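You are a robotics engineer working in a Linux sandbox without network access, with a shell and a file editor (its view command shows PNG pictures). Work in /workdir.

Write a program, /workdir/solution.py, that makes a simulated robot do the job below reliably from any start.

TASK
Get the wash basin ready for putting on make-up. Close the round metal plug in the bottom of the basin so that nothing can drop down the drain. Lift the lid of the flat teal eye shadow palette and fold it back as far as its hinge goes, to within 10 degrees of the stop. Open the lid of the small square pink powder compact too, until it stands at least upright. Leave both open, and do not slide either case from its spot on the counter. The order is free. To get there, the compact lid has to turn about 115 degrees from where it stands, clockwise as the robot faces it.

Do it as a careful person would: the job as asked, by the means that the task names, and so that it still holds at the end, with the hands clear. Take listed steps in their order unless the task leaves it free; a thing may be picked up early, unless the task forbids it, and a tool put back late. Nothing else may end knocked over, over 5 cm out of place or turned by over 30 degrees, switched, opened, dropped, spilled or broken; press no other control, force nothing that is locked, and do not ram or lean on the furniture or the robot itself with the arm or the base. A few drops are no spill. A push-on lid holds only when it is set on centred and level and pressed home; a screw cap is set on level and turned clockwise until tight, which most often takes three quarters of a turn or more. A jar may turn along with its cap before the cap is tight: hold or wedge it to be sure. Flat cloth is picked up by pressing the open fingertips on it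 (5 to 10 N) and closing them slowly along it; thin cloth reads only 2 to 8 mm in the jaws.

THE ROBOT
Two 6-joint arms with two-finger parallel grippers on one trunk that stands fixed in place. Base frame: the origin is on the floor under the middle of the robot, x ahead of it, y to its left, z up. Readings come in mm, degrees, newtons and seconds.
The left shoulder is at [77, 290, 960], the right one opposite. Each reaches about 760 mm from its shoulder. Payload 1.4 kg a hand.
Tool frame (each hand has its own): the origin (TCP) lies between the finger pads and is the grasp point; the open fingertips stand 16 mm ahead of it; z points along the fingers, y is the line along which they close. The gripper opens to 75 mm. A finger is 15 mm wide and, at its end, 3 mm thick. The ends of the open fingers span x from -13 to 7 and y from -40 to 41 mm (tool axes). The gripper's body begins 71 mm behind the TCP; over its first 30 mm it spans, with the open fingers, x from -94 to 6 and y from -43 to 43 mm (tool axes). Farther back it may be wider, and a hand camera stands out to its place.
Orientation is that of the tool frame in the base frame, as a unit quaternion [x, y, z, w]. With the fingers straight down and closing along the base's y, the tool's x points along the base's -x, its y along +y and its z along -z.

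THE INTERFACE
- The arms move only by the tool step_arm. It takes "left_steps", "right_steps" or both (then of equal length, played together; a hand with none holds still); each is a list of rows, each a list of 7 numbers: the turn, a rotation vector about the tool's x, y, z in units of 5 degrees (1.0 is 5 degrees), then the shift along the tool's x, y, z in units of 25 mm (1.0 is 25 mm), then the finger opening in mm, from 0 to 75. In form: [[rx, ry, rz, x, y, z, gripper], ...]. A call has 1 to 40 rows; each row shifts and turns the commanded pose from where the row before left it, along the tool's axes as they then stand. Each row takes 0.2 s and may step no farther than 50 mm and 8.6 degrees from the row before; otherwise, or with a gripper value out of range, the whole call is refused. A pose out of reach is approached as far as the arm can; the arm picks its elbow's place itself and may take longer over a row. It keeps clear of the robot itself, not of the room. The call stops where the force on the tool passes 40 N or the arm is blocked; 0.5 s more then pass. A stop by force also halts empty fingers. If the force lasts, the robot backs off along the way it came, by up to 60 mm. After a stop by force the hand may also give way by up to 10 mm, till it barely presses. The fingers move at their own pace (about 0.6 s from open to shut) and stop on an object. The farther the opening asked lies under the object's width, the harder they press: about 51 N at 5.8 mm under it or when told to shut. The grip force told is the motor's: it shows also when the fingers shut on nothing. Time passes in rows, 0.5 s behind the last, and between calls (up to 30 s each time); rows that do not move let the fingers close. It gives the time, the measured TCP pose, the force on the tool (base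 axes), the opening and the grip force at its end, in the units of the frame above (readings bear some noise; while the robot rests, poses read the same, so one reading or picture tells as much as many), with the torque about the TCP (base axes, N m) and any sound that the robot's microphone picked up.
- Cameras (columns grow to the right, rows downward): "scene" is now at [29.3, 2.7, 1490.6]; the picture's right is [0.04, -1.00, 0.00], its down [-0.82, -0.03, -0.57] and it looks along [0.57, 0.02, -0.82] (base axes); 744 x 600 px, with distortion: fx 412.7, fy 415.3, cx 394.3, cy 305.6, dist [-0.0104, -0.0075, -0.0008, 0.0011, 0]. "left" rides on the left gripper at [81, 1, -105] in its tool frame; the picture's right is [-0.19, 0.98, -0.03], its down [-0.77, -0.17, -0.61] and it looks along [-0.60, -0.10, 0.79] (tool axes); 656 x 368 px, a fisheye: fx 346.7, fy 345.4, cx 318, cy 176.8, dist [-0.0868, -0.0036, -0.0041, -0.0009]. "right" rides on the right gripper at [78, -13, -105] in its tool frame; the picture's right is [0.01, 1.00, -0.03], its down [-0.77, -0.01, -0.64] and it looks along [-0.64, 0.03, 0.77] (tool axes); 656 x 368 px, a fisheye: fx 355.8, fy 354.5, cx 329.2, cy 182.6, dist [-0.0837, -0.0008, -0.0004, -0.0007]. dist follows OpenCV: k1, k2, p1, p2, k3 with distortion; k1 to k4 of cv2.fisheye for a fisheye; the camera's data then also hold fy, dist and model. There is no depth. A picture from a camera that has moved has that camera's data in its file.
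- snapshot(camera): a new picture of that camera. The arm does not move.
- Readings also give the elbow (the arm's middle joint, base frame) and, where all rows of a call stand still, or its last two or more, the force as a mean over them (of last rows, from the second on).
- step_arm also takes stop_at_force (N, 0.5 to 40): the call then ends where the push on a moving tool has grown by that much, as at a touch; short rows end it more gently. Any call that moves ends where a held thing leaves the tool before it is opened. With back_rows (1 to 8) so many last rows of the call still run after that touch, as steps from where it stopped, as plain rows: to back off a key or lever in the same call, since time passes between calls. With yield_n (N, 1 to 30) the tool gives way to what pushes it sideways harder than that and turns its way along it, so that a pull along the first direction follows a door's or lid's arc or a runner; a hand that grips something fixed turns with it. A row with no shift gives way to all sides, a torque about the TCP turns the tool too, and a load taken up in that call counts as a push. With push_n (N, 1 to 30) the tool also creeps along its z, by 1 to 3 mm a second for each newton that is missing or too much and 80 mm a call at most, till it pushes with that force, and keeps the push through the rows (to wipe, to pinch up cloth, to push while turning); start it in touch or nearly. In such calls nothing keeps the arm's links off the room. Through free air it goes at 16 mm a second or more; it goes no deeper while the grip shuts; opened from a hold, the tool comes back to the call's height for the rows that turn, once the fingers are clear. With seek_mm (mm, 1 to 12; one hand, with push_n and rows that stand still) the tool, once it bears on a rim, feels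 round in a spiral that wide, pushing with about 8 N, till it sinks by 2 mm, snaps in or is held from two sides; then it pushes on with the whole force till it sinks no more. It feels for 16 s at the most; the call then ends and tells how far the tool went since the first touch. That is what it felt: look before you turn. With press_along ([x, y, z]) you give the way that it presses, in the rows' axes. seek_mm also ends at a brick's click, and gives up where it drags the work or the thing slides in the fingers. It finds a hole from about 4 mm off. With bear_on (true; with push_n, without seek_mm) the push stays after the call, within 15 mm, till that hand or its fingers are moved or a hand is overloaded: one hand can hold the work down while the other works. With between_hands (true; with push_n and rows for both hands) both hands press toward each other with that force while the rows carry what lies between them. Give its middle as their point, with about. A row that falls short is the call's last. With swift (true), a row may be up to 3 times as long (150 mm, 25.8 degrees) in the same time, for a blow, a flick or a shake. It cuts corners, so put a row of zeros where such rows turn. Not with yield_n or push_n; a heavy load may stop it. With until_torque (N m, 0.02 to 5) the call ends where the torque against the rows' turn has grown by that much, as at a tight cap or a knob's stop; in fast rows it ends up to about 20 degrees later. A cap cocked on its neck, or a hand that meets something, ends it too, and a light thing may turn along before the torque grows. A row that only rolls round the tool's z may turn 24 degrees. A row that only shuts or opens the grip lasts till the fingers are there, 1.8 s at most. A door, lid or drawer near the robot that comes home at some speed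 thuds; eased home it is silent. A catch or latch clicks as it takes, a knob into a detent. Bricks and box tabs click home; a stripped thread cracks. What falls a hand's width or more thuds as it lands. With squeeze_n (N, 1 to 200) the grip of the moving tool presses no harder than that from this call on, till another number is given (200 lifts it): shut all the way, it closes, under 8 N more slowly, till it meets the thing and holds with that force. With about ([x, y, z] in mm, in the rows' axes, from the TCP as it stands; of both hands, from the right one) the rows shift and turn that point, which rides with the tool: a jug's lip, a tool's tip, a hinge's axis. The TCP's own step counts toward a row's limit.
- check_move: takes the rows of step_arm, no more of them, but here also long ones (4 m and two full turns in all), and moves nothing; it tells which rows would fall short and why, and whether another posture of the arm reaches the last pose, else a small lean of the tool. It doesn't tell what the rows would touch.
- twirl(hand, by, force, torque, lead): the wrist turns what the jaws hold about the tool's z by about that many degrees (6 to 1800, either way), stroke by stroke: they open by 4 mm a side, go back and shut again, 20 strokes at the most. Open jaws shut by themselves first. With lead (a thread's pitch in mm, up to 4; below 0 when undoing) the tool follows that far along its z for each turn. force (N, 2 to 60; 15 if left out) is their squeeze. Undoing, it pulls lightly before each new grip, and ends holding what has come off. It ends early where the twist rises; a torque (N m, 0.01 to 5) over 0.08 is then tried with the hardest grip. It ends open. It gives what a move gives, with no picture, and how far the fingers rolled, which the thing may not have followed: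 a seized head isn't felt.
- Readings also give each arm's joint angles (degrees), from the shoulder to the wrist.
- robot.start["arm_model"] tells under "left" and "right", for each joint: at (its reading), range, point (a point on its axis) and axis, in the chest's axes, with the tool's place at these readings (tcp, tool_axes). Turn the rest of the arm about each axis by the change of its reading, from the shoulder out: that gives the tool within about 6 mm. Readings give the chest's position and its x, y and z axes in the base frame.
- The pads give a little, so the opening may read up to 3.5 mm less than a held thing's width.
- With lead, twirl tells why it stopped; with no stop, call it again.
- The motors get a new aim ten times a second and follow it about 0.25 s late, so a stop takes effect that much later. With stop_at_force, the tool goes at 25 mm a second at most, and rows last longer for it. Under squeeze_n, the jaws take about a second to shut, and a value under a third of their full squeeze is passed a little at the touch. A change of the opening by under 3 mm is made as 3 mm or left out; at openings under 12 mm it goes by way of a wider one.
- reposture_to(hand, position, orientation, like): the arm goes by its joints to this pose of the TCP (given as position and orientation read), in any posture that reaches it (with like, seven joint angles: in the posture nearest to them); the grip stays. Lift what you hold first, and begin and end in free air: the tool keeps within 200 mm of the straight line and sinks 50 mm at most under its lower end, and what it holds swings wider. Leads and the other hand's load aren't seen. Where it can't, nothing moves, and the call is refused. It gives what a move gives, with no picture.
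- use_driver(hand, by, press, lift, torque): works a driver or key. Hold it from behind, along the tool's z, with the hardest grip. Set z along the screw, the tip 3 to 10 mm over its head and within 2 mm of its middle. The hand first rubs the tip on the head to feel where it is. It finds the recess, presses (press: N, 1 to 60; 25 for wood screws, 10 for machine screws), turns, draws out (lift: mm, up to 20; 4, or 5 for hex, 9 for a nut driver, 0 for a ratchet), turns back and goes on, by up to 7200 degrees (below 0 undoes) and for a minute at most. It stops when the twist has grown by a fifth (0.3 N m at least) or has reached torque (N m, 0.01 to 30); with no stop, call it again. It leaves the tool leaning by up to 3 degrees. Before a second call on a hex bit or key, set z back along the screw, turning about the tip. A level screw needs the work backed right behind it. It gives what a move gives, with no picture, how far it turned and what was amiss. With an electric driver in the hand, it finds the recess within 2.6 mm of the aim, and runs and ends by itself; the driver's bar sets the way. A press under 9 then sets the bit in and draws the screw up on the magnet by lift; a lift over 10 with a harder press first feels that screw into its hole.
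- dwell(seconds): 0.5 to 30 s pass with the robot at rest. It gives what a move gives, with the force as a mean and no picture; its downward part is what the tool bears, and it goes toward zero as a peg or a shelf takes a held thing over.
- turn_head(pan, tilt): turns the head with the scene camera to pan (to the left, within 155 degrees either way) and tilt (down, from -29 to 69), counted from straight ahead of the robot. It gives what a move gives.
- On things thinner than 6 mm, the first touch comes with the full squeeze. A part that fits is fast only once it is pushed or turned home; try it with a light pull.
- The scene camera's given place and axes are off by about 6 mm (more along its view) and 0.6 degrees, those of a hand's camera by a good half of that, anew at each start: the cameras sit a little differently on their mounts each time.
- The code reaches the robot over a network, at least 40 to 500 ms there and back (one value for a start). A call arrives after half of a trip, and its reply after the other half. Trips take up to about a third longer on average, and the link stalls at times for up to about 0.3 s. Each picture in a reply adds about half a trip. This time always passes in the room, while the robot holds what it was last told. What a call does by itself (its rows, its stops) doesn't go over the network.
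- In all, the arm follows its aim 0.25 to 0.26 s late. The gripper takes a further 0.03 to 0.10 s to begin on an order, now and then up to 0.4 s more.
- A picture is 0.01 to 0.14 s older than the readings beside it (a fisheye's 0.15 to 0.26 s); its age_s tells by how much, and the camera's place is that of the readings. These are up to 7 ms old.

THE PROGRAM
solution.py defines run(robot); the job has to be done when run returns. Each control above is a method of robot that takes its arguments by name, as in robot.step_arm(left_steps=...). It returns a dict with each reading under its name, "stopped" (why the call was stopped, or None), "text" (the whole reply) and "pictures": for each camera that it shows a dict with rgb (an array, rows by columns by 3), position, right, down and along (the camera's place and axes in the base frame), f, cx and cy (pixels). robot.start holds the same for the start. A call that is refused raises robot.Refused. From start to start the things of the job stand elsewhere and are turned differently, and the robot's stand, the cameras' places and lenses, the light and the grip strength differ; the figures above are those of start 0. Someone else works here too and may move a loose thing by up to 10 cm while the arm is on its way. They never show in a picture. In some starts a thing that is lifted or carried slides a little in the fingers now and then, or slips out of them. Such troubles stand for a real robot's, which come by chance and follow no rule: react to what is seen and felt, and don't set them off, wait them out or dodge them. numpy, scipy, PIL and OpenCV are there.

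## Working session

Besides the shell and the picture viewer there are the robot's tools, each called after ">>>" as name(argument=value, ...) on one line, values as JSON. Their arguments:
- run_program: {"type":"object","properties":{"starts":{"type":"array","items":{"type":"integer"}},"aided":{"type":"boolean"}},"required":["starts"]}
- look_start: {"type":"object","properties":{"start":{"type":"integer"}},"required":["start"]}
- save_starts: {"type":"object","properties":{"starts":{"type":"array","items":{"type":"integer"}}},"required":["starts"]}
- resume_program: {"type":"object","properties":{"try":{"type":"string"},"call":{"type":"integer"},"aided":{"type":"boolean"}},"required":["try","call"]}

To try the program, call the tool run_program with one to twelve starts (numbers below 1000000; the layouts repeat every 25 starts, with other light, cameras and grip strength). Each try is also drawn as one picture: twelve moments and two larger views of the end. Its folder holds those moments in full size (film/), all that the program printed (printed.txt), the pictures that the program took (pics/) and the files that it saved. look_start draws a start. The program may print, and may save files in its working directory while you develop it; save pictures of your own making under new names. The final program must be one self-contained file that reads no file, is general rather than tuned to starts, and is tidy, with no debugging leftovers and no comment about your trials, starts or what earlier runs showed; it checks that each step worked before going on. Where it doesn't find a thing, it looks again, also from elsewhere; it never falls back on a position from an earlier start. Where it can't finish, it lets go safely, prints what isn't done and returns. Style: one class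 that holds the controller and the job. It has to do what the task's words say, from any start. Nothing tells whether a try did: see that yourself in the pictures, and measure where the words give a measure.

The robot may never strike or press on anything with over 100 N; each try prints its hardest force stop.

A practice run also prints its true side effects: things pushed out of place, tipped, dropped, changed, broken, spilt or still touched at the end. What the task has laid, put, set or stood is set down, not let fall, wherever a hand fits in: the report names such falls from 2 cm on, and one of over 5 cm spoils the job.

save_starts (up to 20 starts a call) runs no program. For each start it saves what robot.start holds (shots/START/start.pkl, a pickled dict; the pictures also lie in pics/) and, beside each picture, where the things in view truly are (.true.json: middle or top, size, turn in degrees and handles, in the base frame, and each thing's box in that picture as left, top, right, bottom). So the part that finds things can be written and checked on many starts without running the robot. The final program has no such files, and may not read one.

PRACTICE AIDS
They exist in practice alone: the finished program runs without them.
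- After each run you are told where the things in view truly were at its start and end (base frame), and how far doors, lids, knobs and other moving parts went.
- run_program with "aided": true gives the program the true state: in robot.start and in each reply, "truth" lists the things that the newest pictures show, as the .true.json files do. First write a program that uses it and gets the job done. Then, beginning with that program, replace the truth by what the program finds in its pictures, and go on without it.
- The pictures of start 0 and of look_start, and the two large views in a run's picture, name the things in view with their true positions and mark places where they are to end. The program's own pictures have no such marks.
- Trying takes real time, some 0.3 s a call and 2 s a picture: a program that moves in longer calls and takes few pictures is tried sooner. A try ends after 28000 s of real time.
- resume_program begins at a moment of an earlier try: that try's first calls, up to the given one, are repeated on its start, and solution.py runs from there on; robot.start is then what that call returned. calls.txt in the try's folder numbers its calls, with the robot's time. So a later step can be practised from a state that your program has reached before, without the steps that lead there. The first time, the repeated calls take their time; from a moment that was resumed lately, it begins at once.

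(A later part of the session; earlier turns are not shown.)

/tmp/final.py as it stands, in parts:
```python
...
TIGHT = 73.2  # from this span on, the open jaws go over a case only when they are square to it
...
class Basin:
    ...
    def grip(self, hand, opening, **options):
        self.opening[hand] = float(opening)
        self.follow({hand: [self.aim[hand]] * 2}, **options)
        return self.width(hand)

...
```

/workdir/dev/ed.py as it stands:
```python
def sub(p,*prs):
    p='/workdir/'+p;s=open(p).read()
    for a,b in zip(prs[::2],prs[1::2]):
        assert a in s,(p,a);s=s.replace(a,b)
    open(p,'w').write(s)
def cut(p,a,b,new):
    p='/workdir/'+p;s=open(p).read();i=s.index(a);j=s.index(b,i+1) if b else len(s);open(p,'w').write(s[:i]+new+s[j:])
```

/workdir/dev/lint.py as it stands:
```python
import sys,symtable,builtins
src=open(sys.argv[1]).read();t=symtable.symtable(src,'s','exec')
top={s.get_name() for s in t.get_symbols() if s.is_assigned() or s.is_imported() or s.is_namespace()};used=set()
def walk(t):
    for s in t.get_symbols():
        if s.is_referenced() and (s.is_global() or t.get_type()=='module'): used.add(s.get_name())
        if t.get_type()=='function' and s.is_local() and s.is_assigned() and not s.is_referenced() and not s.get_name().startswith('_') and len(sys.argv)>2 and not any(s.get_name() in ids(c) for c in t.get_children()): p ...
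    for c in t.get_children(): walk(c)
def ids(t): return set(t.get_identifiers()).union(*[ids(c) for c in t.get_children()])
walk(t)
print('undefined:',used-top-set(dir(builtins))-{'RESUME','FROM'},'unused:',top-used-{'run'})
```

```bash
cd /workdir; cat src/e_case.py
```

```text
    # ---- gripping a case

    @staticmethod
    def lifting_grips(case):
        if case.kind == "compact":
            choices = [(0, 0, X), (0, 0, Y)]
        else:
            end = CASE_SIZE[case.kind][0] * case.scale / 2 - 10
            choices = product([side * x for x in (30, 42, end) for side in (-1, 1)], (-8, -4, 0, 4, 8), [Y])
        grips = []
        for (x, roll, across), lean, side, deepest in product(choices, range(-60, 61, 4), (1, -1), (12, 9)):
            depth = deepest + abs(lean) / 20 - 1.1 * abs(roll)
            if depth > 5:
                grip = edge_grip(case, x, lean, side, depth, roll=roll, across=across)
                grips.append(changed(grip, cost=grip.cost + 0.5 * abs(roll) + 14 - depth))
        return grips

    def corner_grips(self, case):
        """Pinches on a corner that hangs over the bowl. Their ways end where the lower finger is still sure of room."""
        corners, grips = np.array(list(product((-1, 1), (-1, 1), [0]))), []
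        for choice in product(corners, (9, 13, 17, 21, 25), range(-60, 61, 10), (4, 8, 12, 16), (1, -1)):
            grip = corner_grip(case, *choice)
            tip = apply(inverse(self.room) @ case.frame, grip.under)
            inside = 200 * (1 - np.linalg.norm((tip[:2] - BOWL_MIDDLE) / BOWL_RIM))
            if inside > 0:
                grip.way.append(pose(np.clip(16 - inside, 0, choice[1] - 6) * grip.normal) @ grip.frame)
                grips.append(changed(grip, cost=grip.cost + 2 * max(0, 15 - inside)))
        return grips

    @staticmethod
    def lid_places(case):
        end = CASE_SIZE[case.kind][0] * case.scale / 2 - 12
        places = (0,) if case.kind == "compact" else (0, -end / 2, end / 2, -end, end)
        return product(places, range(-70, 71, 5), (1, -1))

    def setting_grips(self, case):
        """Pinches on the lid's faces for setting the case down, each with the lid at some angle to the counter."""
        upright = 6 if case.kind == "compact" else 25
        stances = {130: 28, STOP + TIPPED: 0, 103: upright, 88: 30, 75: 32, 62: 35, 53: 38, 45: 45}  # angle: cost
        grips = [face_grip(case, *place, stance) for place in self.lid_places(case) for stance in stances]
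        return [changed(grip, cost=grip.cost + stances[grip.lid],
                        later=[standing(changed(case, lid=grip.lid), grip.lid, max(0, STOP - grip.lid)) @ grip.frame])
                for grip in grips]

    def folding_grips(self, case):
        places = [place for place in self.lid_places(case) if abs(place[0]) < 35]
        pushes = product(places, (6, 12, 18, 26, 34)) if case.kind == "palette" else ()
        spreads = product(places, (33, 38, 44, 50, 56, 63, 70))
        return [lid_spread(case, *way) for way in spreads] + [lid_push(case, *way) for way in pushes]

    @staticmethod
    def passing_grips(held, up):
        """Pinches on the lid (up = 1) or on the base of a held case that keep clear of the holder's fingers."""
        def pinch(x, lean, side):
            grip = edge_grip(held, x, lean, side, depth, up, roll)
            return changed(grip, cost=grip.cost + 3 * max(0, 9 - finger_gap(grip.frame, inverse(held.frame))))

        if up < 0:
            places, depth, roll = (-18, 18, -21, 21), 8 * held.scale, 0.7
        else:
            places, depth, roll = ((-22, 22, -34, 34), 6.5, 2) if held.kind == "palette" else ((0,), 7, -2)
        return [min((pinch(x, lean, side) for x in places), key=lambda grip: grip.cost)
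                for lean, side in product((-34, -17, 17, 34), (1, -1))]

    def best_grip(self, frame, grips, hands=HANDS):
        """The hand and the grip that suit a case in this pose best; without any, the score is minus infinity."""
        best = SimpleNamespace(score=-np.inf)
        for grip, hand in product(sorted(grips, key=lambda grip: grip.cost), hands):
            postures = [joints_for(hand, frame @ tool) for tool in (grip.frame, *grip.later[-1:])]
            slack = min(self.slack(q) for q in postures)
            score = min(slack, 25) - 2 * max(0, 14 - slack) - grip.cost
            if slack > 3 and score > best.score:
                gap = min(self.clearance(hand, q) for q in (*postures, joints_for(hand, frame @ grip.way[0])))
                score -= max(0, 35 - gap) + 5 * max(0, 19 - gap)
                in_reach = (self.slack(joints_for(hand, frame @ tool)) > 2 for tool in grip.way)
                if gap > 0 and score > best.score and all(in_reach):
                    best = changed(grip, hand=hand, score=score)
        return best

    def approach(self, case, grip, any_lid=False):
        """Follows a grip's way in, steering by the hand's camera. Returns the case as last seen."""
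        def placed(tool):
            swing = case.lid * (case.lid > NEARLY_SHUT) - grip.lid if grip.part in ("lid", "faces") else 0
            return case.frame @ lid_swing(case, swing) @ tool

        def missing(tool):
            return apply(inverse(placed(tool)) @ self.tool(hand), TIP) - TIP

        if grip.score == -np.inf:
            raise RuntimeError(f"the {case.kind} is out of the fingers' reach")
        hand, planned, tight = grip.hand, case, grip.span * case.scale > TIGHT
        self.opening[hand] = 75.0
        start = inverse(case.frame) @ self.aside(hand, case.frame @ stand_off(case, grip))
        self.travel(hand, self.posture(hand, case.frame @ start))
        case = self.track(hand, case, FAR, least=0.25 if case.lid else 0.4, any_lid=any_lid)
        self.held = {holder: with_lid(held, case.lid) for holder, held in self.held.items()}
        if self.held and abs(case.lid - grip.lid) > 20:
            raise RuntimeError("the lid doesn't stand as expected")
        self.homes.setdefault(case.kind, planned)
        if tight:
            self.open_wide(hand)
        self.opening[hand] = grip.opening
        outward = grip.normal @ grip.frame[:3, :3]
        self.exits[hand] = outward + unit(EYE - TIP)
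        for share in (0.2, 0.65) if grip.rise > 10 else (0, 0.3, 0.65):
            self.settle(hand, placed((1 - share) * start + share * grip.way[0]), tries=2, within=4, mm=15)
            case = self.track(hand, case, AT_REST)
        self.untouched = self.seen, case
        resting, way, index, again = case, [*grip.way, grip.way[-1]], 0, False
        for _ in range(len(way) + 13):
            target = placed(way[index])
            along = unit(np.cross(target[:3, 1], target[:3, :3] @ outward))
            target[:3, 3] += along * np.clip((apply(self.tool(hand), TIP) - apply(target, TIP)) @ along, -1, 1)
            self.settle(hand, target, tries=3, mm=4)
            case = self.track(hand, case, NEAR if tight and self.held else AT_REST, least=0 if index else 0.18)
            if tight and not self.held and np.hypot(*twist(inverse(resting.frame) @ case.frame)[:2]) > 8:
                raise RuntimeError(f"the {case.kind} tips under the fingers")
            if tight and index >= len(way) - 2 and missing(way[index]) @ outward > 2.5:
                self.press_on(hand, case.frame[:3, :3] @ grip.normal * (-6 if self.held else -8))
                case = self.track(hand, case, NEAR, least=0)
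            miss = missing(way[index])
            caught = grip.span > 0 and miss @ outward > 5.5 and not (tight and 2 < index < len(way) - 2)
            if caught and again:
                index, again = 0, False
            else:
                again = caught or (not again and index == 0 and np.linalg.norm(miss * [1, 2, 1]) > 6)
                index += not again
            if index >= len(way) - (np.linalg.norm(miss) < 3):
                return case
        if tight and self.by_corner():  # more pushing would work the case out of the holder's pinch
            self.give_up(f"the wide open jaws don't go over the {case.kind}")
        raise RuntimeError(f"the {hand} fingers don't get round the {case.kind}")

    def seize_corner(self, case, grip):
        """Slides on as far as the bowl lets, pinches, and rises until the case lies flat between the jaws."""
        self.settle(grip.hand, case.frame @ grip.frame, tries=1, mm=2, stop_at_force=18)
        self.at_corner = self.tool(grip.hand)
        self.grip(grip.hand, 0, squeeze_n=20)
        held, _ = clamped(changed(case, frame=inverse(self.tool(grip.hand)) @ case.frame, grip=grip), 0)
        self.move(grip.hand, pose(30 * Z) @ self.aim[grip.hand], mm=5)
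        return changed(case, frame=self.tool(grip.hand) @ held.frame)

    def pinch(self, grip, width, out=0):
        """Shuts the jaws gently on about this width, after drawing them out by so much. Returns the width felt."""
        if out:
            self.grip(grip.hand, grip.opening)
            self.settle(grip.hand, self.tool(grip.hand) @ pose(out * unit(self.exits[grip.hand])), tries=2, mm=4)
        return self.grip(grip.hand, max(0, width - 9), squeeze_n=20) + 0.4

    def gauge(self, case, grip):
        """Feels for the depth at which the jaws have the case's full width. Returns the case in its true size."""
        expected, measured = grip.span * case.scale, bool(self.held) and not self.by_corner()
        width, on_edges = self.pinch(grip, expected), grip.part in ("lid", "base")
        if grip.part == "faces" and 0 < width - expected < 10:  # a lid that is askew yields only to the full squeeze
            width = self.grip(grip.hand, 0, squeeze_n=200)
        if width < expected - 6 and grip.part != "corner":
            width = self.pinch(grip, expected, -6)
        elif measured and width > expected + 2.5:  # on the other hand's fingers
            width = self.pinch(grip, expected, 4)
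        elif measured and on_edges and width < expected - 1.5:  # either on the rim, or the case is smaller and nearer
            out = np.linalg.norm(EYE - TIP) * (1 - width / expected)
            if abs(self.pinch(grip, expected, out) - width) < 1:
                expected, measured = width, False
            else:
                width = self.pinch(grip, expected, -out - 3)
        if abs(width - expected) > 2.5 + 0.04 * expected * (not measured):
            raise RuntimeError(f"the {grip.hand} hand has missed the {case.kind}")
        return rescaled(self.seen, case, width / grip.span) if on_edges and not measured else case

    def seize(self, case, grip):
        case, hand = self.gauge(case, grip), grip.hand
        width = self.grip(hand, 0, squeeze_n=200)
        if width < grip.span * case.scale / 2:
            raise RuntimeError(f"the {hand} fingers have slipped off the {case.kind}")
        self.held[hand] = changed(case, frame=inverse(self.tool(hand)) @ case.frame, grip=grip, width=width)
        return self.review(hand)

    def take(self, case, grip, any_lid=False):
        """Pinches the case. Returns where it stood before it was touched, as this arm reads it."""
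        case = self.approach(case, grip, any_lid)
        held = self.seize(self.seize_corner(case, grip) if grip.part == "corner" else case, grip)
        return rescaled(*self.untouched, held.scale).frame

    def review(self, hand, swing=3):
        """Looks how the case lies in the hand. Only a hand on the lid's faces sees how far it is open."""
        held = self.held[hand]
        if held.grip.part == "corner":  # the camera sees only the case's edge
            return held
        if held.grip.part == "faces":
            self.held[hand], spread = clamped(held, swing)
            case = self.track(hand, self.carried(hand), spread, least=0)
        else:
            case = changed(self.track(hand, self.carried(hand), NEAR, least=0), lid=held.lid)
        if case.support > 0.3:
            self.held[hand] = changed(case, frame=inverse(self.tool(hand)) @ case.frame)
        return self.held[hand]

    def by_corner(self):
        return any(held.grip.part == "corner" for held in self.held.values())

    def carried(self, hand):
        return changed(self.held[hand], frame=self.tool(hand) @ self.held[hand].frame)

    def release(self, hand):
        """Lets go of what the hand holds, if anything, and draws the fingers away from the work."""
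        held = self.held.pop(hand, None)
        self.grip(hand, held.grip.opening if held else 75)
        if held and self.held and held.width > TIGHT:
            self.pull_off(hand, self.tool(hand)[:3, :3] @ held.grip.frame[:3, :3].T @ held.grip.normal)
        self.withdraw(hand)

    def pull_off(self, hand, outward):
        """Draws the open jaws off a case that may stick in them, while the hand that holds it pulls back."""
        def apart():
            return (apply(self.tool(hand), TIP) - apply(self.tool(OTHER[hand]), TIP)) @ outward

        aims, start = dict(self.aim), apart()
        for force in (*range(2, 19, 2), 0):
            self.follow({side: self.line(side, self.loaded(side, aims[side], sense * force * outward), mm=8)
                         for side, sense in ((hand, 1), (OTHER[hand], -1))})
            if apart() > start + 15:
                return
        raise RuntimeError(f"the case sticks in the open {hand} jaws")

    def withdraw(self, hand):
        if hand in self.exits:
            self.glide(hand, self.aside(hand, self.aim[hand] @ pose(70 * unit(self.exits.pop(hand)))))

    def lift(self, hand, height=40):
        start, aim = self.tool(hand), self.aim[hand]
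        self.glide(hand, pose(50 * Z) @ aim, mm=5)
        if self.tool(hand)[2, 3] < start[2, 3] + 12:
            self.move(hand, aim)
            self.release(hand)
            raise RuntimeError("the case doesn't come off the counter")
        self.glide(hand, self.aside(hand, pose((height - 30) * Z) @ self.aim[hand] @ pose(-20 * Z)))

    def set_down(self, hand, spot, stance):
        """Stands the case on a spot, front edge first and its lid at this angle to the counter, and lets go."""
        def over(height, droop=0):
            return pose(height * Z) @ spot @ standing(held, stance, droop) @ inverse(held.frame)

        def excess(target):
            return (apply(self.tool(hand), pivot) - apply(target, pivot))[2]

        held = self.held[hand]
        above = over(42, max(0, held.lid - stance)) @ pose(30 * unit(EYE - TIP))
        self.travel(hand, self.posture(hand, self.aside(hand, above)))
        held = self.review(hand, swing=12 + (STOP - held.lid) / 3)
        pivot, droop = apply(held.frame, hinge(held)), max(0, held.lid - stance)
        self.settle(hand, over(14, droop), pivot)
        arc = [(2, angle) for angle in np.arange(droop, 6, -9)]
        for check in (held.grip.part == "faces", False):
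            for height, angle in arc + [(-3, 0), (-9, 0), (-15, 0)]:
                self.settle(hand, over(height, angle), pivot, tries=1, mm=2)
                if excess(over(height, angle)) > (5.5 if angle else 3.5) and angle < 35:
                    break
            error = self.misplacement(held, stance) if check else np.zeros(6)
            if np.linalg.norm(error) < 8:
                break
            spot, arc = pose(max(0, excess(over(0))) * Z) @ spot @ nudge(0.9 * error), []
            self.settle(hand, over(8), pivot, tries=2, mm=3)
        self.lids[held.kind] = min(stance, held.lid, STOP)
        self.release(hand)

    def put_back(self, hand):
        """Undoes a lift by the corner: the far end comes down first, then the corner sinks in the slack jaws."""
        self.travel(hand, self.posture(hand, self.aside(hand, pose(90 * Z) @ self.at_corner)))
        self.settle(hand, pose(50 * Z) @ self.at_corner)
        self.settle(hand, pose(15 * Z) @ self.at_corner, tries=1, mm=3)
        self.grip(hand, self.held[hand].width + 6)
        self.settle(hand, self.at_corner, tries=1, mm=2, stop_at_force=18)
        self.grip(hand, self.held.pop(hand).grip.opening)
        inward = unit(self.at_corner[:3, 2] * [1, 1, 0])
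        for back, down in ((4, 6), (35, 8)):  # keeps the lower finger from dragging the case along
            self.settle(hand, pose(-back * inward - down * Z) @ self.at_corner, tries=1, mm=3)
        self.withdraw(hand)

    def misplacement(self, held, stance):
        """The shift and turn that would bring a case, still held but down, to its spot, if the head can see it."""
        home = self.off_wall(self.homes[held.kind])
        frame = home.frame @ lid_swing(home, max(0, stance - held.lid))
        case = self.track("scene", changed(home, frame=frame, lid=min(stance, held.lid)), ON_COUNTER, least=0)
        error = inverse(case.frame) @ frame
        return np.r_[error[:3, 3], twist(error)] * [1, 1, 0, 0, 0, 1] * (case.support > 0.4)

    # ---- working with both hands

    def meeting(self, holder, held, grips, swing):
        """The other hand's best grip on a held case, with the posture in which the holder offers it."""
        hand = OTHER[holder]
        now = np.r_[self.joints(holder), self.joints(hand)]

        def stations(grip):
            hold, half = inverse(held.frame), lid_swing(held, swing / 2)
            away = pose(35 * grip.normal) @ grip.frame @ pose(35 * unit(EYE - TIP))
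            return [(hold, grip.frame), (inverse(half) @ hold, half @ grip.frame),
                    (hold, stand_off(held, grip)), (inverse(half) @ hold, half @ away)]

        def merit(frame, index, floor):
            score = -grips[index].cost - from_box(frame[:3, 3], [320, -150, 980], [450, 150, 1200])
            score -= 60 * (held.lid > 30) * max(0, -0.1 - (frame @ turn(X, -swing / 2))[2, 2])
            postures, ease = [], 30
            for side, tool in zip((holder, hand) * 4, np.concatenate(tools[index])):
                q = joints_for(side, frame @ tool)
                ease = min(ease, self.slack(q), 82 - abs(q[4] - 90), 165 - q[2])
                postures.append((side, q))
                if score + 1.5 * ease < floor:
                    return -np.inf
            score += 1.5 * ease - 0.02 * np.abs(np.r_[postures[0][1], postures[1][1]] - now).sum()
            if score > floor:
                gap = min(sphere_gap(self.spheres(*a), self.spheres(*b)) for a, b in zip(postures[::2], postures[1::2]))
                score += min(0, gap - 25) + min(0, *(self.clearance(*item) - 50 for item in postures))
            return score

        tools, found = [stations(grip) for grip in grips], [(-100, pose(), 0)] * 4
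        for rotation in Rotation.random(2500, self.chance).as_matrix():
            frame = pose(self.chance.uniform([330, -120, 990], [440, 120, 1180]), rotation)
            found += [(merit(frame, index, found[3][0]), frame, index) for index in range(len(grips))]
            found = sorted(found, key=lambda item: -item[0])[:4]
        for size, rank in product(np.linspace(1, 0.2, 150), range(4)):
            score, frame, index = found[rank]
            frame = nudge(size * self.chance.normal(size=6) * np.repeat([20, 10], 3), frame[:3, 3]) @ frame
            found[rank] = max(found[rank], (merit(frame, index, score), frame, index), key=lambda item: item[0])
        score, frame, index = max(found, key=lambda item: item[0])
        return changed(grips[index], hand=hand, score=score, offer=joints_for(holder, frame @ inverse(held.frame)))

    def base_grips(self, held, setting):
        """Pinches on the base, the dearer the worse the other hand can reach the lid's faces later on."""
        grips, faces = self.passing_grips(held, -1), [face_grip(held, *setting.place, AJAR)]
        for grip in grips:
            ajar = changed(held, frame=inverse(grip.frame), lid=AJAR)
            grip.cost += max(0, 20 - self.meeting(OTHER[setting.hand], ajar, faces, STOP - AJAR).score)
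        return grips

    def join(self, holder, grips, swing=0, any_lid=False):
        """The free hand takes one of these grips on the case that the holder has."""
        grip = self.meeting(holder, self.held[holder], grips, swing)
        if grip.score + grip.cost < -15:
            raise RuntimeError("the hands find no place to meet")
        self.travel(grip.hand, PARKED)
        self.travel(holder, grip.offer)
        self.review(holder)
        self.take(self.carried(holder), grip, any_lid)

    def unfold(self, upper, angle):
        """Turns the lid, which the upper hand holds, and the base apart until they stand at this angle."""
        paths, half = {}, (angle - self.held[upper].lid) / 2
        for hand, held in self.held.items():
            swings = np.linspace(0, half if hand == upper else -half, 20)
            paths[hand] = [self.aim[hand] @ held.frame @ lid_swing(held, swing) @ inverse(held.frame)
                           for swing in swings]
        if self.follow(paths):
            raise RuntimeError("the hands were stopped while turning the lid")
        self.held = {hand: with_lid(held, angle) for hand, held in self.held.items()}

    def free_lid(self, lower, out):
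        """Takes the base anew, square and so much less deep, since fingers that reach up to the lid keep it shut."""
        case, grip = self.carried(lower), self.held.pop(lower).grip
        self.grip(lower, grip.opening)
        case = self.track(lower, case, AT_REST, least=0)
        self.settle(lower, case.frame @ pose(out * grip.normal) @ grip.frame, tries=3, mm=4)
        self.seize(self.track(lower, case, AT_REST, least=0), grip)

    def next_hold(self, setting, troubles):
        """Gives the base to the lower hand, and turns the lid farther with a new grip of the upper one."""
        upper, lower, unsure = setting.hand, OTHER[setting.hand], troubles > 0
        if lower not in self.held:
            self.release(lower)
            held = self.review(upper)
            self.join(upper, self.base_grips(held, setting), any_lid=unsure and held.grip.part != "corner")
            if deepest_finger(self.held[lower]) > BASE_TOP + 2:
                self.free_lid(lower, 0)
        self.release(upper)
        held = self.review(lower)
        if held.lid < 35:
            self.join(lower, self.passing_grips(held, 1), AJAR - held.lid, unsure)
            if troubles > 1 and not self.held[upper].lid:
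                self.free_lid(lower, 1.5)
            self.unfold(upper, AJAR)
            for squeeze in (6, 200):  # seats the base anew, so that no strain is left to shut the lid
                self.grip(lower, 0, squeeze_n=squeeze)
        else:
            self.join(lower, [face_grip(held, *setting.place, held.lid)], STOP - held.lid, unsure)
            self.unfold(upper, STOP - 2)

    def open_in_hands(self, setting):
        """Opens the lifted case between the hands, until the one that is to set it down carries it by the lid."""
        upper, troubles = setting.hand, 0
        for _ in range(18):
            try:
                self.next_hold(setting, troubles)
                troubles = 0
            except RuntimeError as trouble:
                troubles += 1
                if troubles > 7 or not self.held:
                    raise
                print(f"Trying again, as {trouble}.")
            if upper in self.held and self.held[upper].grip.part == "faces":
                self.release(OTHER[upper])
                return self.travel(OTHER[upper], PARKED)
        raise RuntimeError("the hands don't get the lid open")
```

```bash
cd /workdir; python - <<'E'
exec(open('dev/ed.py').read())
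sub('src/e_case.py','        if held and self.held and held.width > TIGHT:\n','        if held and self.held and held.grip.part == "lid" and held.width > TIGHT:\n')
sub('src/e_case.py','"""Draws the open jaws off a case that may stick in them, while the hand that holds it pulls back."""','"""Draws the open jaws off a lid that may stick in them, while the hand on the base pulls back."""')
sub('src/e_case.py','f"the case sticks in the open {hand} jaws"','f"the lid sticks in the open {hand} jaws"')
E
python src/final.py /workdir/solution.py; python dev/lint.py solution.py; awk 'length>120' solution.py; md5sum solution.py; wc solution.py; diff solution.py keep/solution_run131.py; cat src/b_ways.py
```

```text
undefined: set() unused: set()
af612c4f17b1ba746cef67aa263c511f  solution.py
  1854  12722 101198 solution.py
1331,1334c1331
<         held = self.held.pop(hand, None)
<         self.grip(hand, held.grip.opening if held else 75)
<         if held and self.held and held.grip.part == "lid" and held.width > TIGHT:
<             self.pull_off(hand, self.tool(hand)[:3, :3] @ held.grip.frame[:3, :3].T @ held.grip.normal)
---
>         self.grip(hand, self.held.pop(hand).grip.opening if hand in self.held else 75)
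1337,1349d1333
<     def pull_off(self, hand, outward):
<         """Draws the open jaws off a lid that may stick in them, while the hand on the base pulls back."""
<         def apart():
<             return (apply(self.tool(hand), TIP) - apply(self.tool(OTHER[hand]), TIP)) @ outward
< 
<         aims, start = dict(self.aim), apart()
<         for force in (*range(2, 19, 2), 0):
<             self.follow({side: self.line(side, self.loaded(side, aims[side], sense * force * outward), mm=8)
<                          for side, sense in ((hand, 1), (OTHER[hand], -1))})
<             if apart() > start + 15:
<                 return
<         raise RuntimeError(f"the lid sticks in the open {hand} jaws")
< 
1734,1739d1717
<     def lid_grip(self, case, stance):
<         """The best pinch on the open lid's faces for standing the lid at this angle to the counter."""
<         grips = [face_grip(case, *place, case.lid) for place in self.lid_places(case)]
<         grips = [changed(grip, stance=stance, later=[face_grip(case, *grip.place, stance).frame]) for grip in grips]
<         return self.best_grip(case.frame, grips)
< 
1746c1724
<         self.set_down(grip.hand, spot, grip.stance)
---
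>         self.set_down(grip.hand, spot, case.lid + TIPPED / 2)
1757,1758c1735,1736
<     def fold_back(self, case, error):
<         """Turns the half-open lid farther back, with the fingers between it and the base if they get there."""
---
>     def fold_back(self, case):
>         """Turns the half-open lid farther back, with the fingers between it and the base."""
1760,1761d1737
<         if grip.score == -np.inf:
<             return self.straighten(case, self.lid_grip(case, STOP), error)
1785c1761
<             grip = self.lid_grip(case, case.lid + TIPPED / 2)
---
>             grip = self.best_grip(case.frame, [face_grip(case, *place, case.lid) for place in self.lid_places(case)])
1789c1765
<                 self.fold_back(case, error)
---
>                 self.fold_back(case)


# ---- grips and pushes, in a case's frame

def bowl_depth(places):
    """How far at the least the bowl lies below the counter at places that are counted from the plug."""
    return PLUG_DEPTH * np.maximum(0, 1 - (((places - BOWL_MIDDLE) / (BOWL_RIM - 25)) ** 2).sum(-1)) ** 0.75


def case_spheres(case):
    """Spheres (x, y, z, radius) that cover a case."""
    x, y = np.divide(CASE_SIZE[case.kind], 2) - 12
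    base = np.array(list(product(np.linspace(-x, x, 4), (-y, y), [10]))) * case.scale
    return np.c_[apply(case.frame, np.vstack([base, apply(lid_swing(case, case.lid), base)])), np.full(16, 18)]


def finger_gap(first, second):
    """Distance between the fingers of two tool poses, as seen along the case's depth."""
    if abs(second[2, 1]) > 0.9:  # jaws on a corner take up that end of the case
        return 45 - (apply(first, FINGER_SHAPE)[:, 0] * np.sign(second[0, 3])).max()
    if abs(first[:3, 1] @ second[:3, 1]) < 0.5:
        return np.inf
    shapes = [apply(tool, FINGER_SHAPE)[:, [0, 2]] for tool in (first, second)]
    normals = unit(np.vstack([np.roll(shape, 1, 0) - shape for shape in shapes])) @ [[0, 1], [-1, 0]]
    a, b = (shape @ normals.T for shape in shapes)
    return np.maximum(a.min(0) - b.max(0), b.min(0) - a.max(0)).max()


def deepest_finger(held):
    """How far up the unscaled case the fingers reach that hold its base."""
    tips = TIP + np.array(list(product((-5, 6), (-held.width / 2, held.width / 2), [0])))
    return apply(inverse(held.frame), tips)[:, 2].max() / held.scale


def astride(point, lean, side, up=1, across=Y):
    """Tool pose with the jaws across a level axis and the deepest corner of the fingertips at a point's height."""
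    along = np.cross(across, Z)
    rotation = axes(np.sin(np.radians(lean)) * along - up * np.cos(np.radians(lean)) * Z, side * along)
    return pose(point - rotation @ TIP + up * 5.5 * abs(rotation[2, 0]) * Z, rotation)


def edge_grip(case, x, lean, side, depth, up=1, roll=0, across=Y):
    """A pinch on two opposite edges of the shut case, from above (up = 1) or from below.

    With a roll above 0 the rear finger reaches deeper; depth is that of the other one. Where the
    jaws barely fit, the way brings the deeper finger to its edge first.
    """
    length = CASE_SIZE[case.kind] @ across[:2]
    span = length + TAB_LENGTH * (up > 0 and abs(x) < 5) * across[1]
    spare, along, lead = 75 - span * case.scale, np.cross(across, Z), -1 if roll < 0 else 1
    full = depth + span * np.sin(np.radians(abs(roll)))
    edge = case.scale * (length / 2 if lead > 0 else span - length / 2)

    def stage(sunk, gap, tilt):
        tip = x * along - lead * (edge + gap) * across + (LID_TOP * case.scale * (up > 0) - up * sunk) * Z
        return turn(along, up * tilt, tip) @ astride(tip + 37.5 * lead * across, lean, side, up, across)

    way = [stage(-14, spare / 2, roll), stage(full, spare / 2, roll)]
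    if spare < 12:
        way[:1] = [stage(-10, 6, 11 * lead), stage(8, 6, 11 * lead), stage(8, -1.5, 11 * lead),
                   stage(max(full, 10), -1.5, roll)]
    if span * case.scale > TIGHT:
        way[3:] = [stage(3.5 + 1.3 * tilt, -2.5, tilt * lead) for tilt in (6, 3.5, 1.5)]
        way += [stage(6, -1.5, 0), stage(min(full, 9), 0, 0)]
    tab = apply(inverse(way[-1]), list(product((-7.5, 7.5), [0], (13, 17))))[:, [0, 2]].tolist()
    finger = np.float32(FINGER_SHAPE[:, [0, 2]])
    grazes = span == length and max(cv2.pointPolygonTest(finger, corner, True) for corner in tab) > -4
    part = lid_swing(case, case.lid * (up > 0))
    return SimpleNamespace(way=part @ way, frame=part @ way[-1], later=[], normal=up * part[:3, 2], rise=25, span=span,
                           opening=75, part="lid" if up > 0 else "base", lid=case.lid,
                           cost=0.1 * abs(lean) + 0.15 * abs(x) + 100 * grazes * across[1])


def corner_grip(case, corner, bite, heading, slant, side):
    """A pinch on the top and the bottom of a shut case's corner, the fingers slanting down a little."""
    outward, fall = spin(2, np.radians(heading)) @ unit(corner), np.tan(np.radians(slant))
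    rotation = axes(-outward - fall * Z, side * np.cross(Z, outward))
    under = (np.r_[CASE_SIZE[case.kind], 0] * case.scale / 2 - 13) * corner - (bite - 13) * outward
    under[2] = -3 - bite * fall
    frame = pose(under, rotation) @ pose(21 * np.sign(rotation[2, 1]) * Y - TIP)
    way = [pose((bite + back) * outward + up * Z) @ frame for back, up in ((35, 35), (25, -3))]
    return SimpleNamespace(way=way, frame=frame, later=[], normal=outward, rise=25, span=LID_TOP, opening=42,
                           part="corner", lid=0, under=under, cost=0.5 * slant + 0.1 * abs(heading) + 26 - bite)


def face_grip(case, x, lean, side, lid):
    """A pinch on both faces of the lid when it stands at this angle."""
    front = CASE_SIZE[case.kind][1] * case.scale / 2
    edge = lid_swing(case, lid) @ pose([x, front, (HINGE_HEIGHT + LID_TOP) * case.scale / 2], spin(0, -np.pi / 2))
    way = [edge @ astride(-0.7 * front * Z, lean, side) @ pose(back * unit(EYE - TIP)) for back in (25, 0)]
    return SimpleNamespace(way=way, frame=way[-1], later=[], normal=edge[:3, 2], rise=-10, span=LID_TOP - HINGE_HEIGHT,
                           opening=40, part="faces", lid=lid, place=(x, lean, side),
                           cost=0.1 * abs(lean) + 0.3 * abs(x))


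def clamped(held, swing):
    """A case in the tool's frame with its lid flat against a jaw, and the changes still open to it."""
    lid = lid_swing(held, held.lid)
    normal = (held.frame @ lid)[:3, 2]
    frame = nudge(np.r_[ORIGIN, np.degrees(np.cross(normal, Y) * np.sign(normal[1]))]) @ held.frame
    frame[1, 3] -= apply(frame @ lid, Z * (LID_TOP - held.grip.span / 2) * held.scale)[1]

    def about(axis, point):
        return np.r_[np.radians(np.cross(axis, Z * BASE_TOP - point)), axis]

    pinch, spread = inverse(frame)[:3, 3], np.zeros((7, 7))
    spread[:3, :3] = lid[:3, :3] * [3, 3, 0.7]
    spread[:6, 3:6] = np.transpose([about(axis, pinch) for axis in (lid[:3, :3] * [0.5, 0.5, 2]).T])
    spread[:, 6] = np.r_[about(-swing * X, hinge(held)), swing]
    return changed(held, frame=frame), spread


def standing(case, stance, droop):
    """The motion that stands the case's lid at an angle to the counter, the base hanging down to its front edge."""
    front = Y * CASE_SIZE[case.kind][1] * case.scale / 2
    return turn(X, -droop, front) @ lid_swing(case, stance + droop - case.lid)


def in_gap(case, place, stance, radius, angle):
    """The tool with its fingers at an angle to the base and their tips at a radius and angle from the hinge."""
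    rotation = face_grip(case, *place, stance).frame[:3, :3]
    return pose(apply(lid_swing(case, angle), hinge(case) + [place[0], radius, 0]), rotation) @ pose(-TIP)


def lid_spread(case, place, stance):
    """Shut fingertips that come down on the base. As they part, one turns the lid and the other holds the base."""
    depth = CASE_SIZE[case.kind][1] * case.scale
    end, slant = np.radians([STOP + 2 if case.kind == "palette" else STOP - 3, stance])
    sides = np.cos([end - slant, slant]) / np.sin(end)
    span = min(80, (depth - 9) / sides.max())
    out, apart = span * sides[0], spin(0, slant)[:, 2]
    way = [in_gap(case, place, stance, *at)
           for at in ((depth + 18, case.lid / 2), (out + 12, min(25, case.lid / 2)), (out, 0))]
    frame = way[2] = pose(3 * apart + (1.5 + 5.5 * abs(way[2][2, 0])) * Z) @ way[2]
    stroke = (span - 6) * apart
    return SimpleNamespace(way=way, frame=frame, later=[pose(stroke / 2) @ frame], stroke=stroke,
                           normal=Z, rise=15, opening=0, span=0, part="none",
                           cost=0.4 * abs(place[0]) + 0.1 * abs(place[1]) + 0.7 * abs(stance - 56))


def lid_push(case, place, stance):
    """Shut fingertips that push the lid back near its edge, while its own weight keeps the base down."""
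    lever = CASE_SIZE[case.kind][1] * case.scale - 14
    frame, *later = (in_gap(case, place, stance + (STOP - angle) / 4, lever, angle)
                     for angle in np.linspace(case.lid - 13, STOP + 2, 7))
    outside = in_gap(case, place, stance + (STOP + 13 - case.lid) / 4, lever + 32, case.lid / 2)
    return SimpleNamespace(way=[outside, frame], frame=frame, later=later, stroke=None,
                           normal=Z, rise=15, opening=0, span=0, part="none",
                           cost=0.8 * abs(place[0]) + 0.1 * abs(place[1]) + 0.2 * stance + 120)


def rim_pushes(case, degrees):
    """Pushes on a shut case's long sides that turn it by an angle, each about the pivot that friction gives it."""
    half = np.r_[CASE_SIZE[case.kind], 0] * case.scale / 2
    for (share, rub), side in product(((0.8, 0), (0.55, 0.25), (0.3, 0.25)), (1, -1)):
        outward, along = side * Y, -np.sign(degrees) * side * X
        point, force = half * (outward + share * along) + LID_TOP * case.scale * Z, rub * along - outward
        pivot = np.cross(Z, force) * DRAG_RADIUS ** 2 / np.cross(point, force)[2]
        yield SimpleNamespace(point=point, outward=outward, pivot=pivot, degrees=degrees,
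                              motion=turn(Z, degrees, pivot), cost=4)


def side_pushes(push, rotations):
    """Shut fingertips that come down beside the lid's rim and follow the point that they push."""
    points = [apply(turn(Z, angle, push.pivot), push.point) for angle in np.linspace(0, push.degrees, 5)]
    for rotation, depth in product(rotations, (6, 11)):
        fingers, slant = SHUT_FINGERS @ rotation.T, np.degrees(np.arccos(rotation[2] @ unit(EYE - TIP)))
        lowest = fingers[fingers[:, 2].argmin()]
        low = fingers[fingers[:, 2] < lowest[2] + depth - 1]
        touch = low[(low @ push.outward).argmin()]
        tool = pose(-np.r_[touch[:2], lowest[2] + depth], rotation)
        first, *later = (pose(point) @ tool for point in points)
        frame = pose((2 + depth / 3 + 12 * max(0, -rotation[:, 2] @ push.outward)) * push.outward) @ first
        body = apply(tool, BODY_CORNERS)
        grazing = max(0, slant - 72) + max(0, 8 - np.maximum(body @ push.outward, body[:, 2]).min())
        yield SimpleNamespace(way=[pose((depth + 12) * Z) @ frame], frame=frame, later=later,
                              normal=Z, rise=20, opening=0, span=0, part="none",
                              cost=0.3 * (lowest - touch) @ push.outward + 12 - depth + 0.05 * slant + 3 * grazing)


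def stand_off(case, grip):
    """The pose before a grip's way in from which the camera sees the whole case, the fingers well clear of it."""
    start = grip.way[0]
    shifts = np.array(list(product(range(-60, 161, 10), [0], range(-160, 1, 10))), float)
    shifts = shifts[shifts @ start[:3, :3].T @ grip.normal >= grip.rise]
    points = apply(inverse(start), case_spheres(changed(case, frame=np.eye(4)))[:, :3]) - shifts[:, None]
    bearings = np.degrees(np.arctan2(EYE[0] - points[..., 0], points[..., 2] - EYE[2]))
    hidden = np.maximum(0, np.abs(bearings - 38) - 18).mean(1)
    near = np.maximum(0, 65 - np.linalg.norm((points - TIP)[..., ::2], axis=-1).min(1))
    return start @ pose(shifts[np.argmin(40 * hidden + 10 * near + np.linalg.norm(shifts, axis=1))])
```

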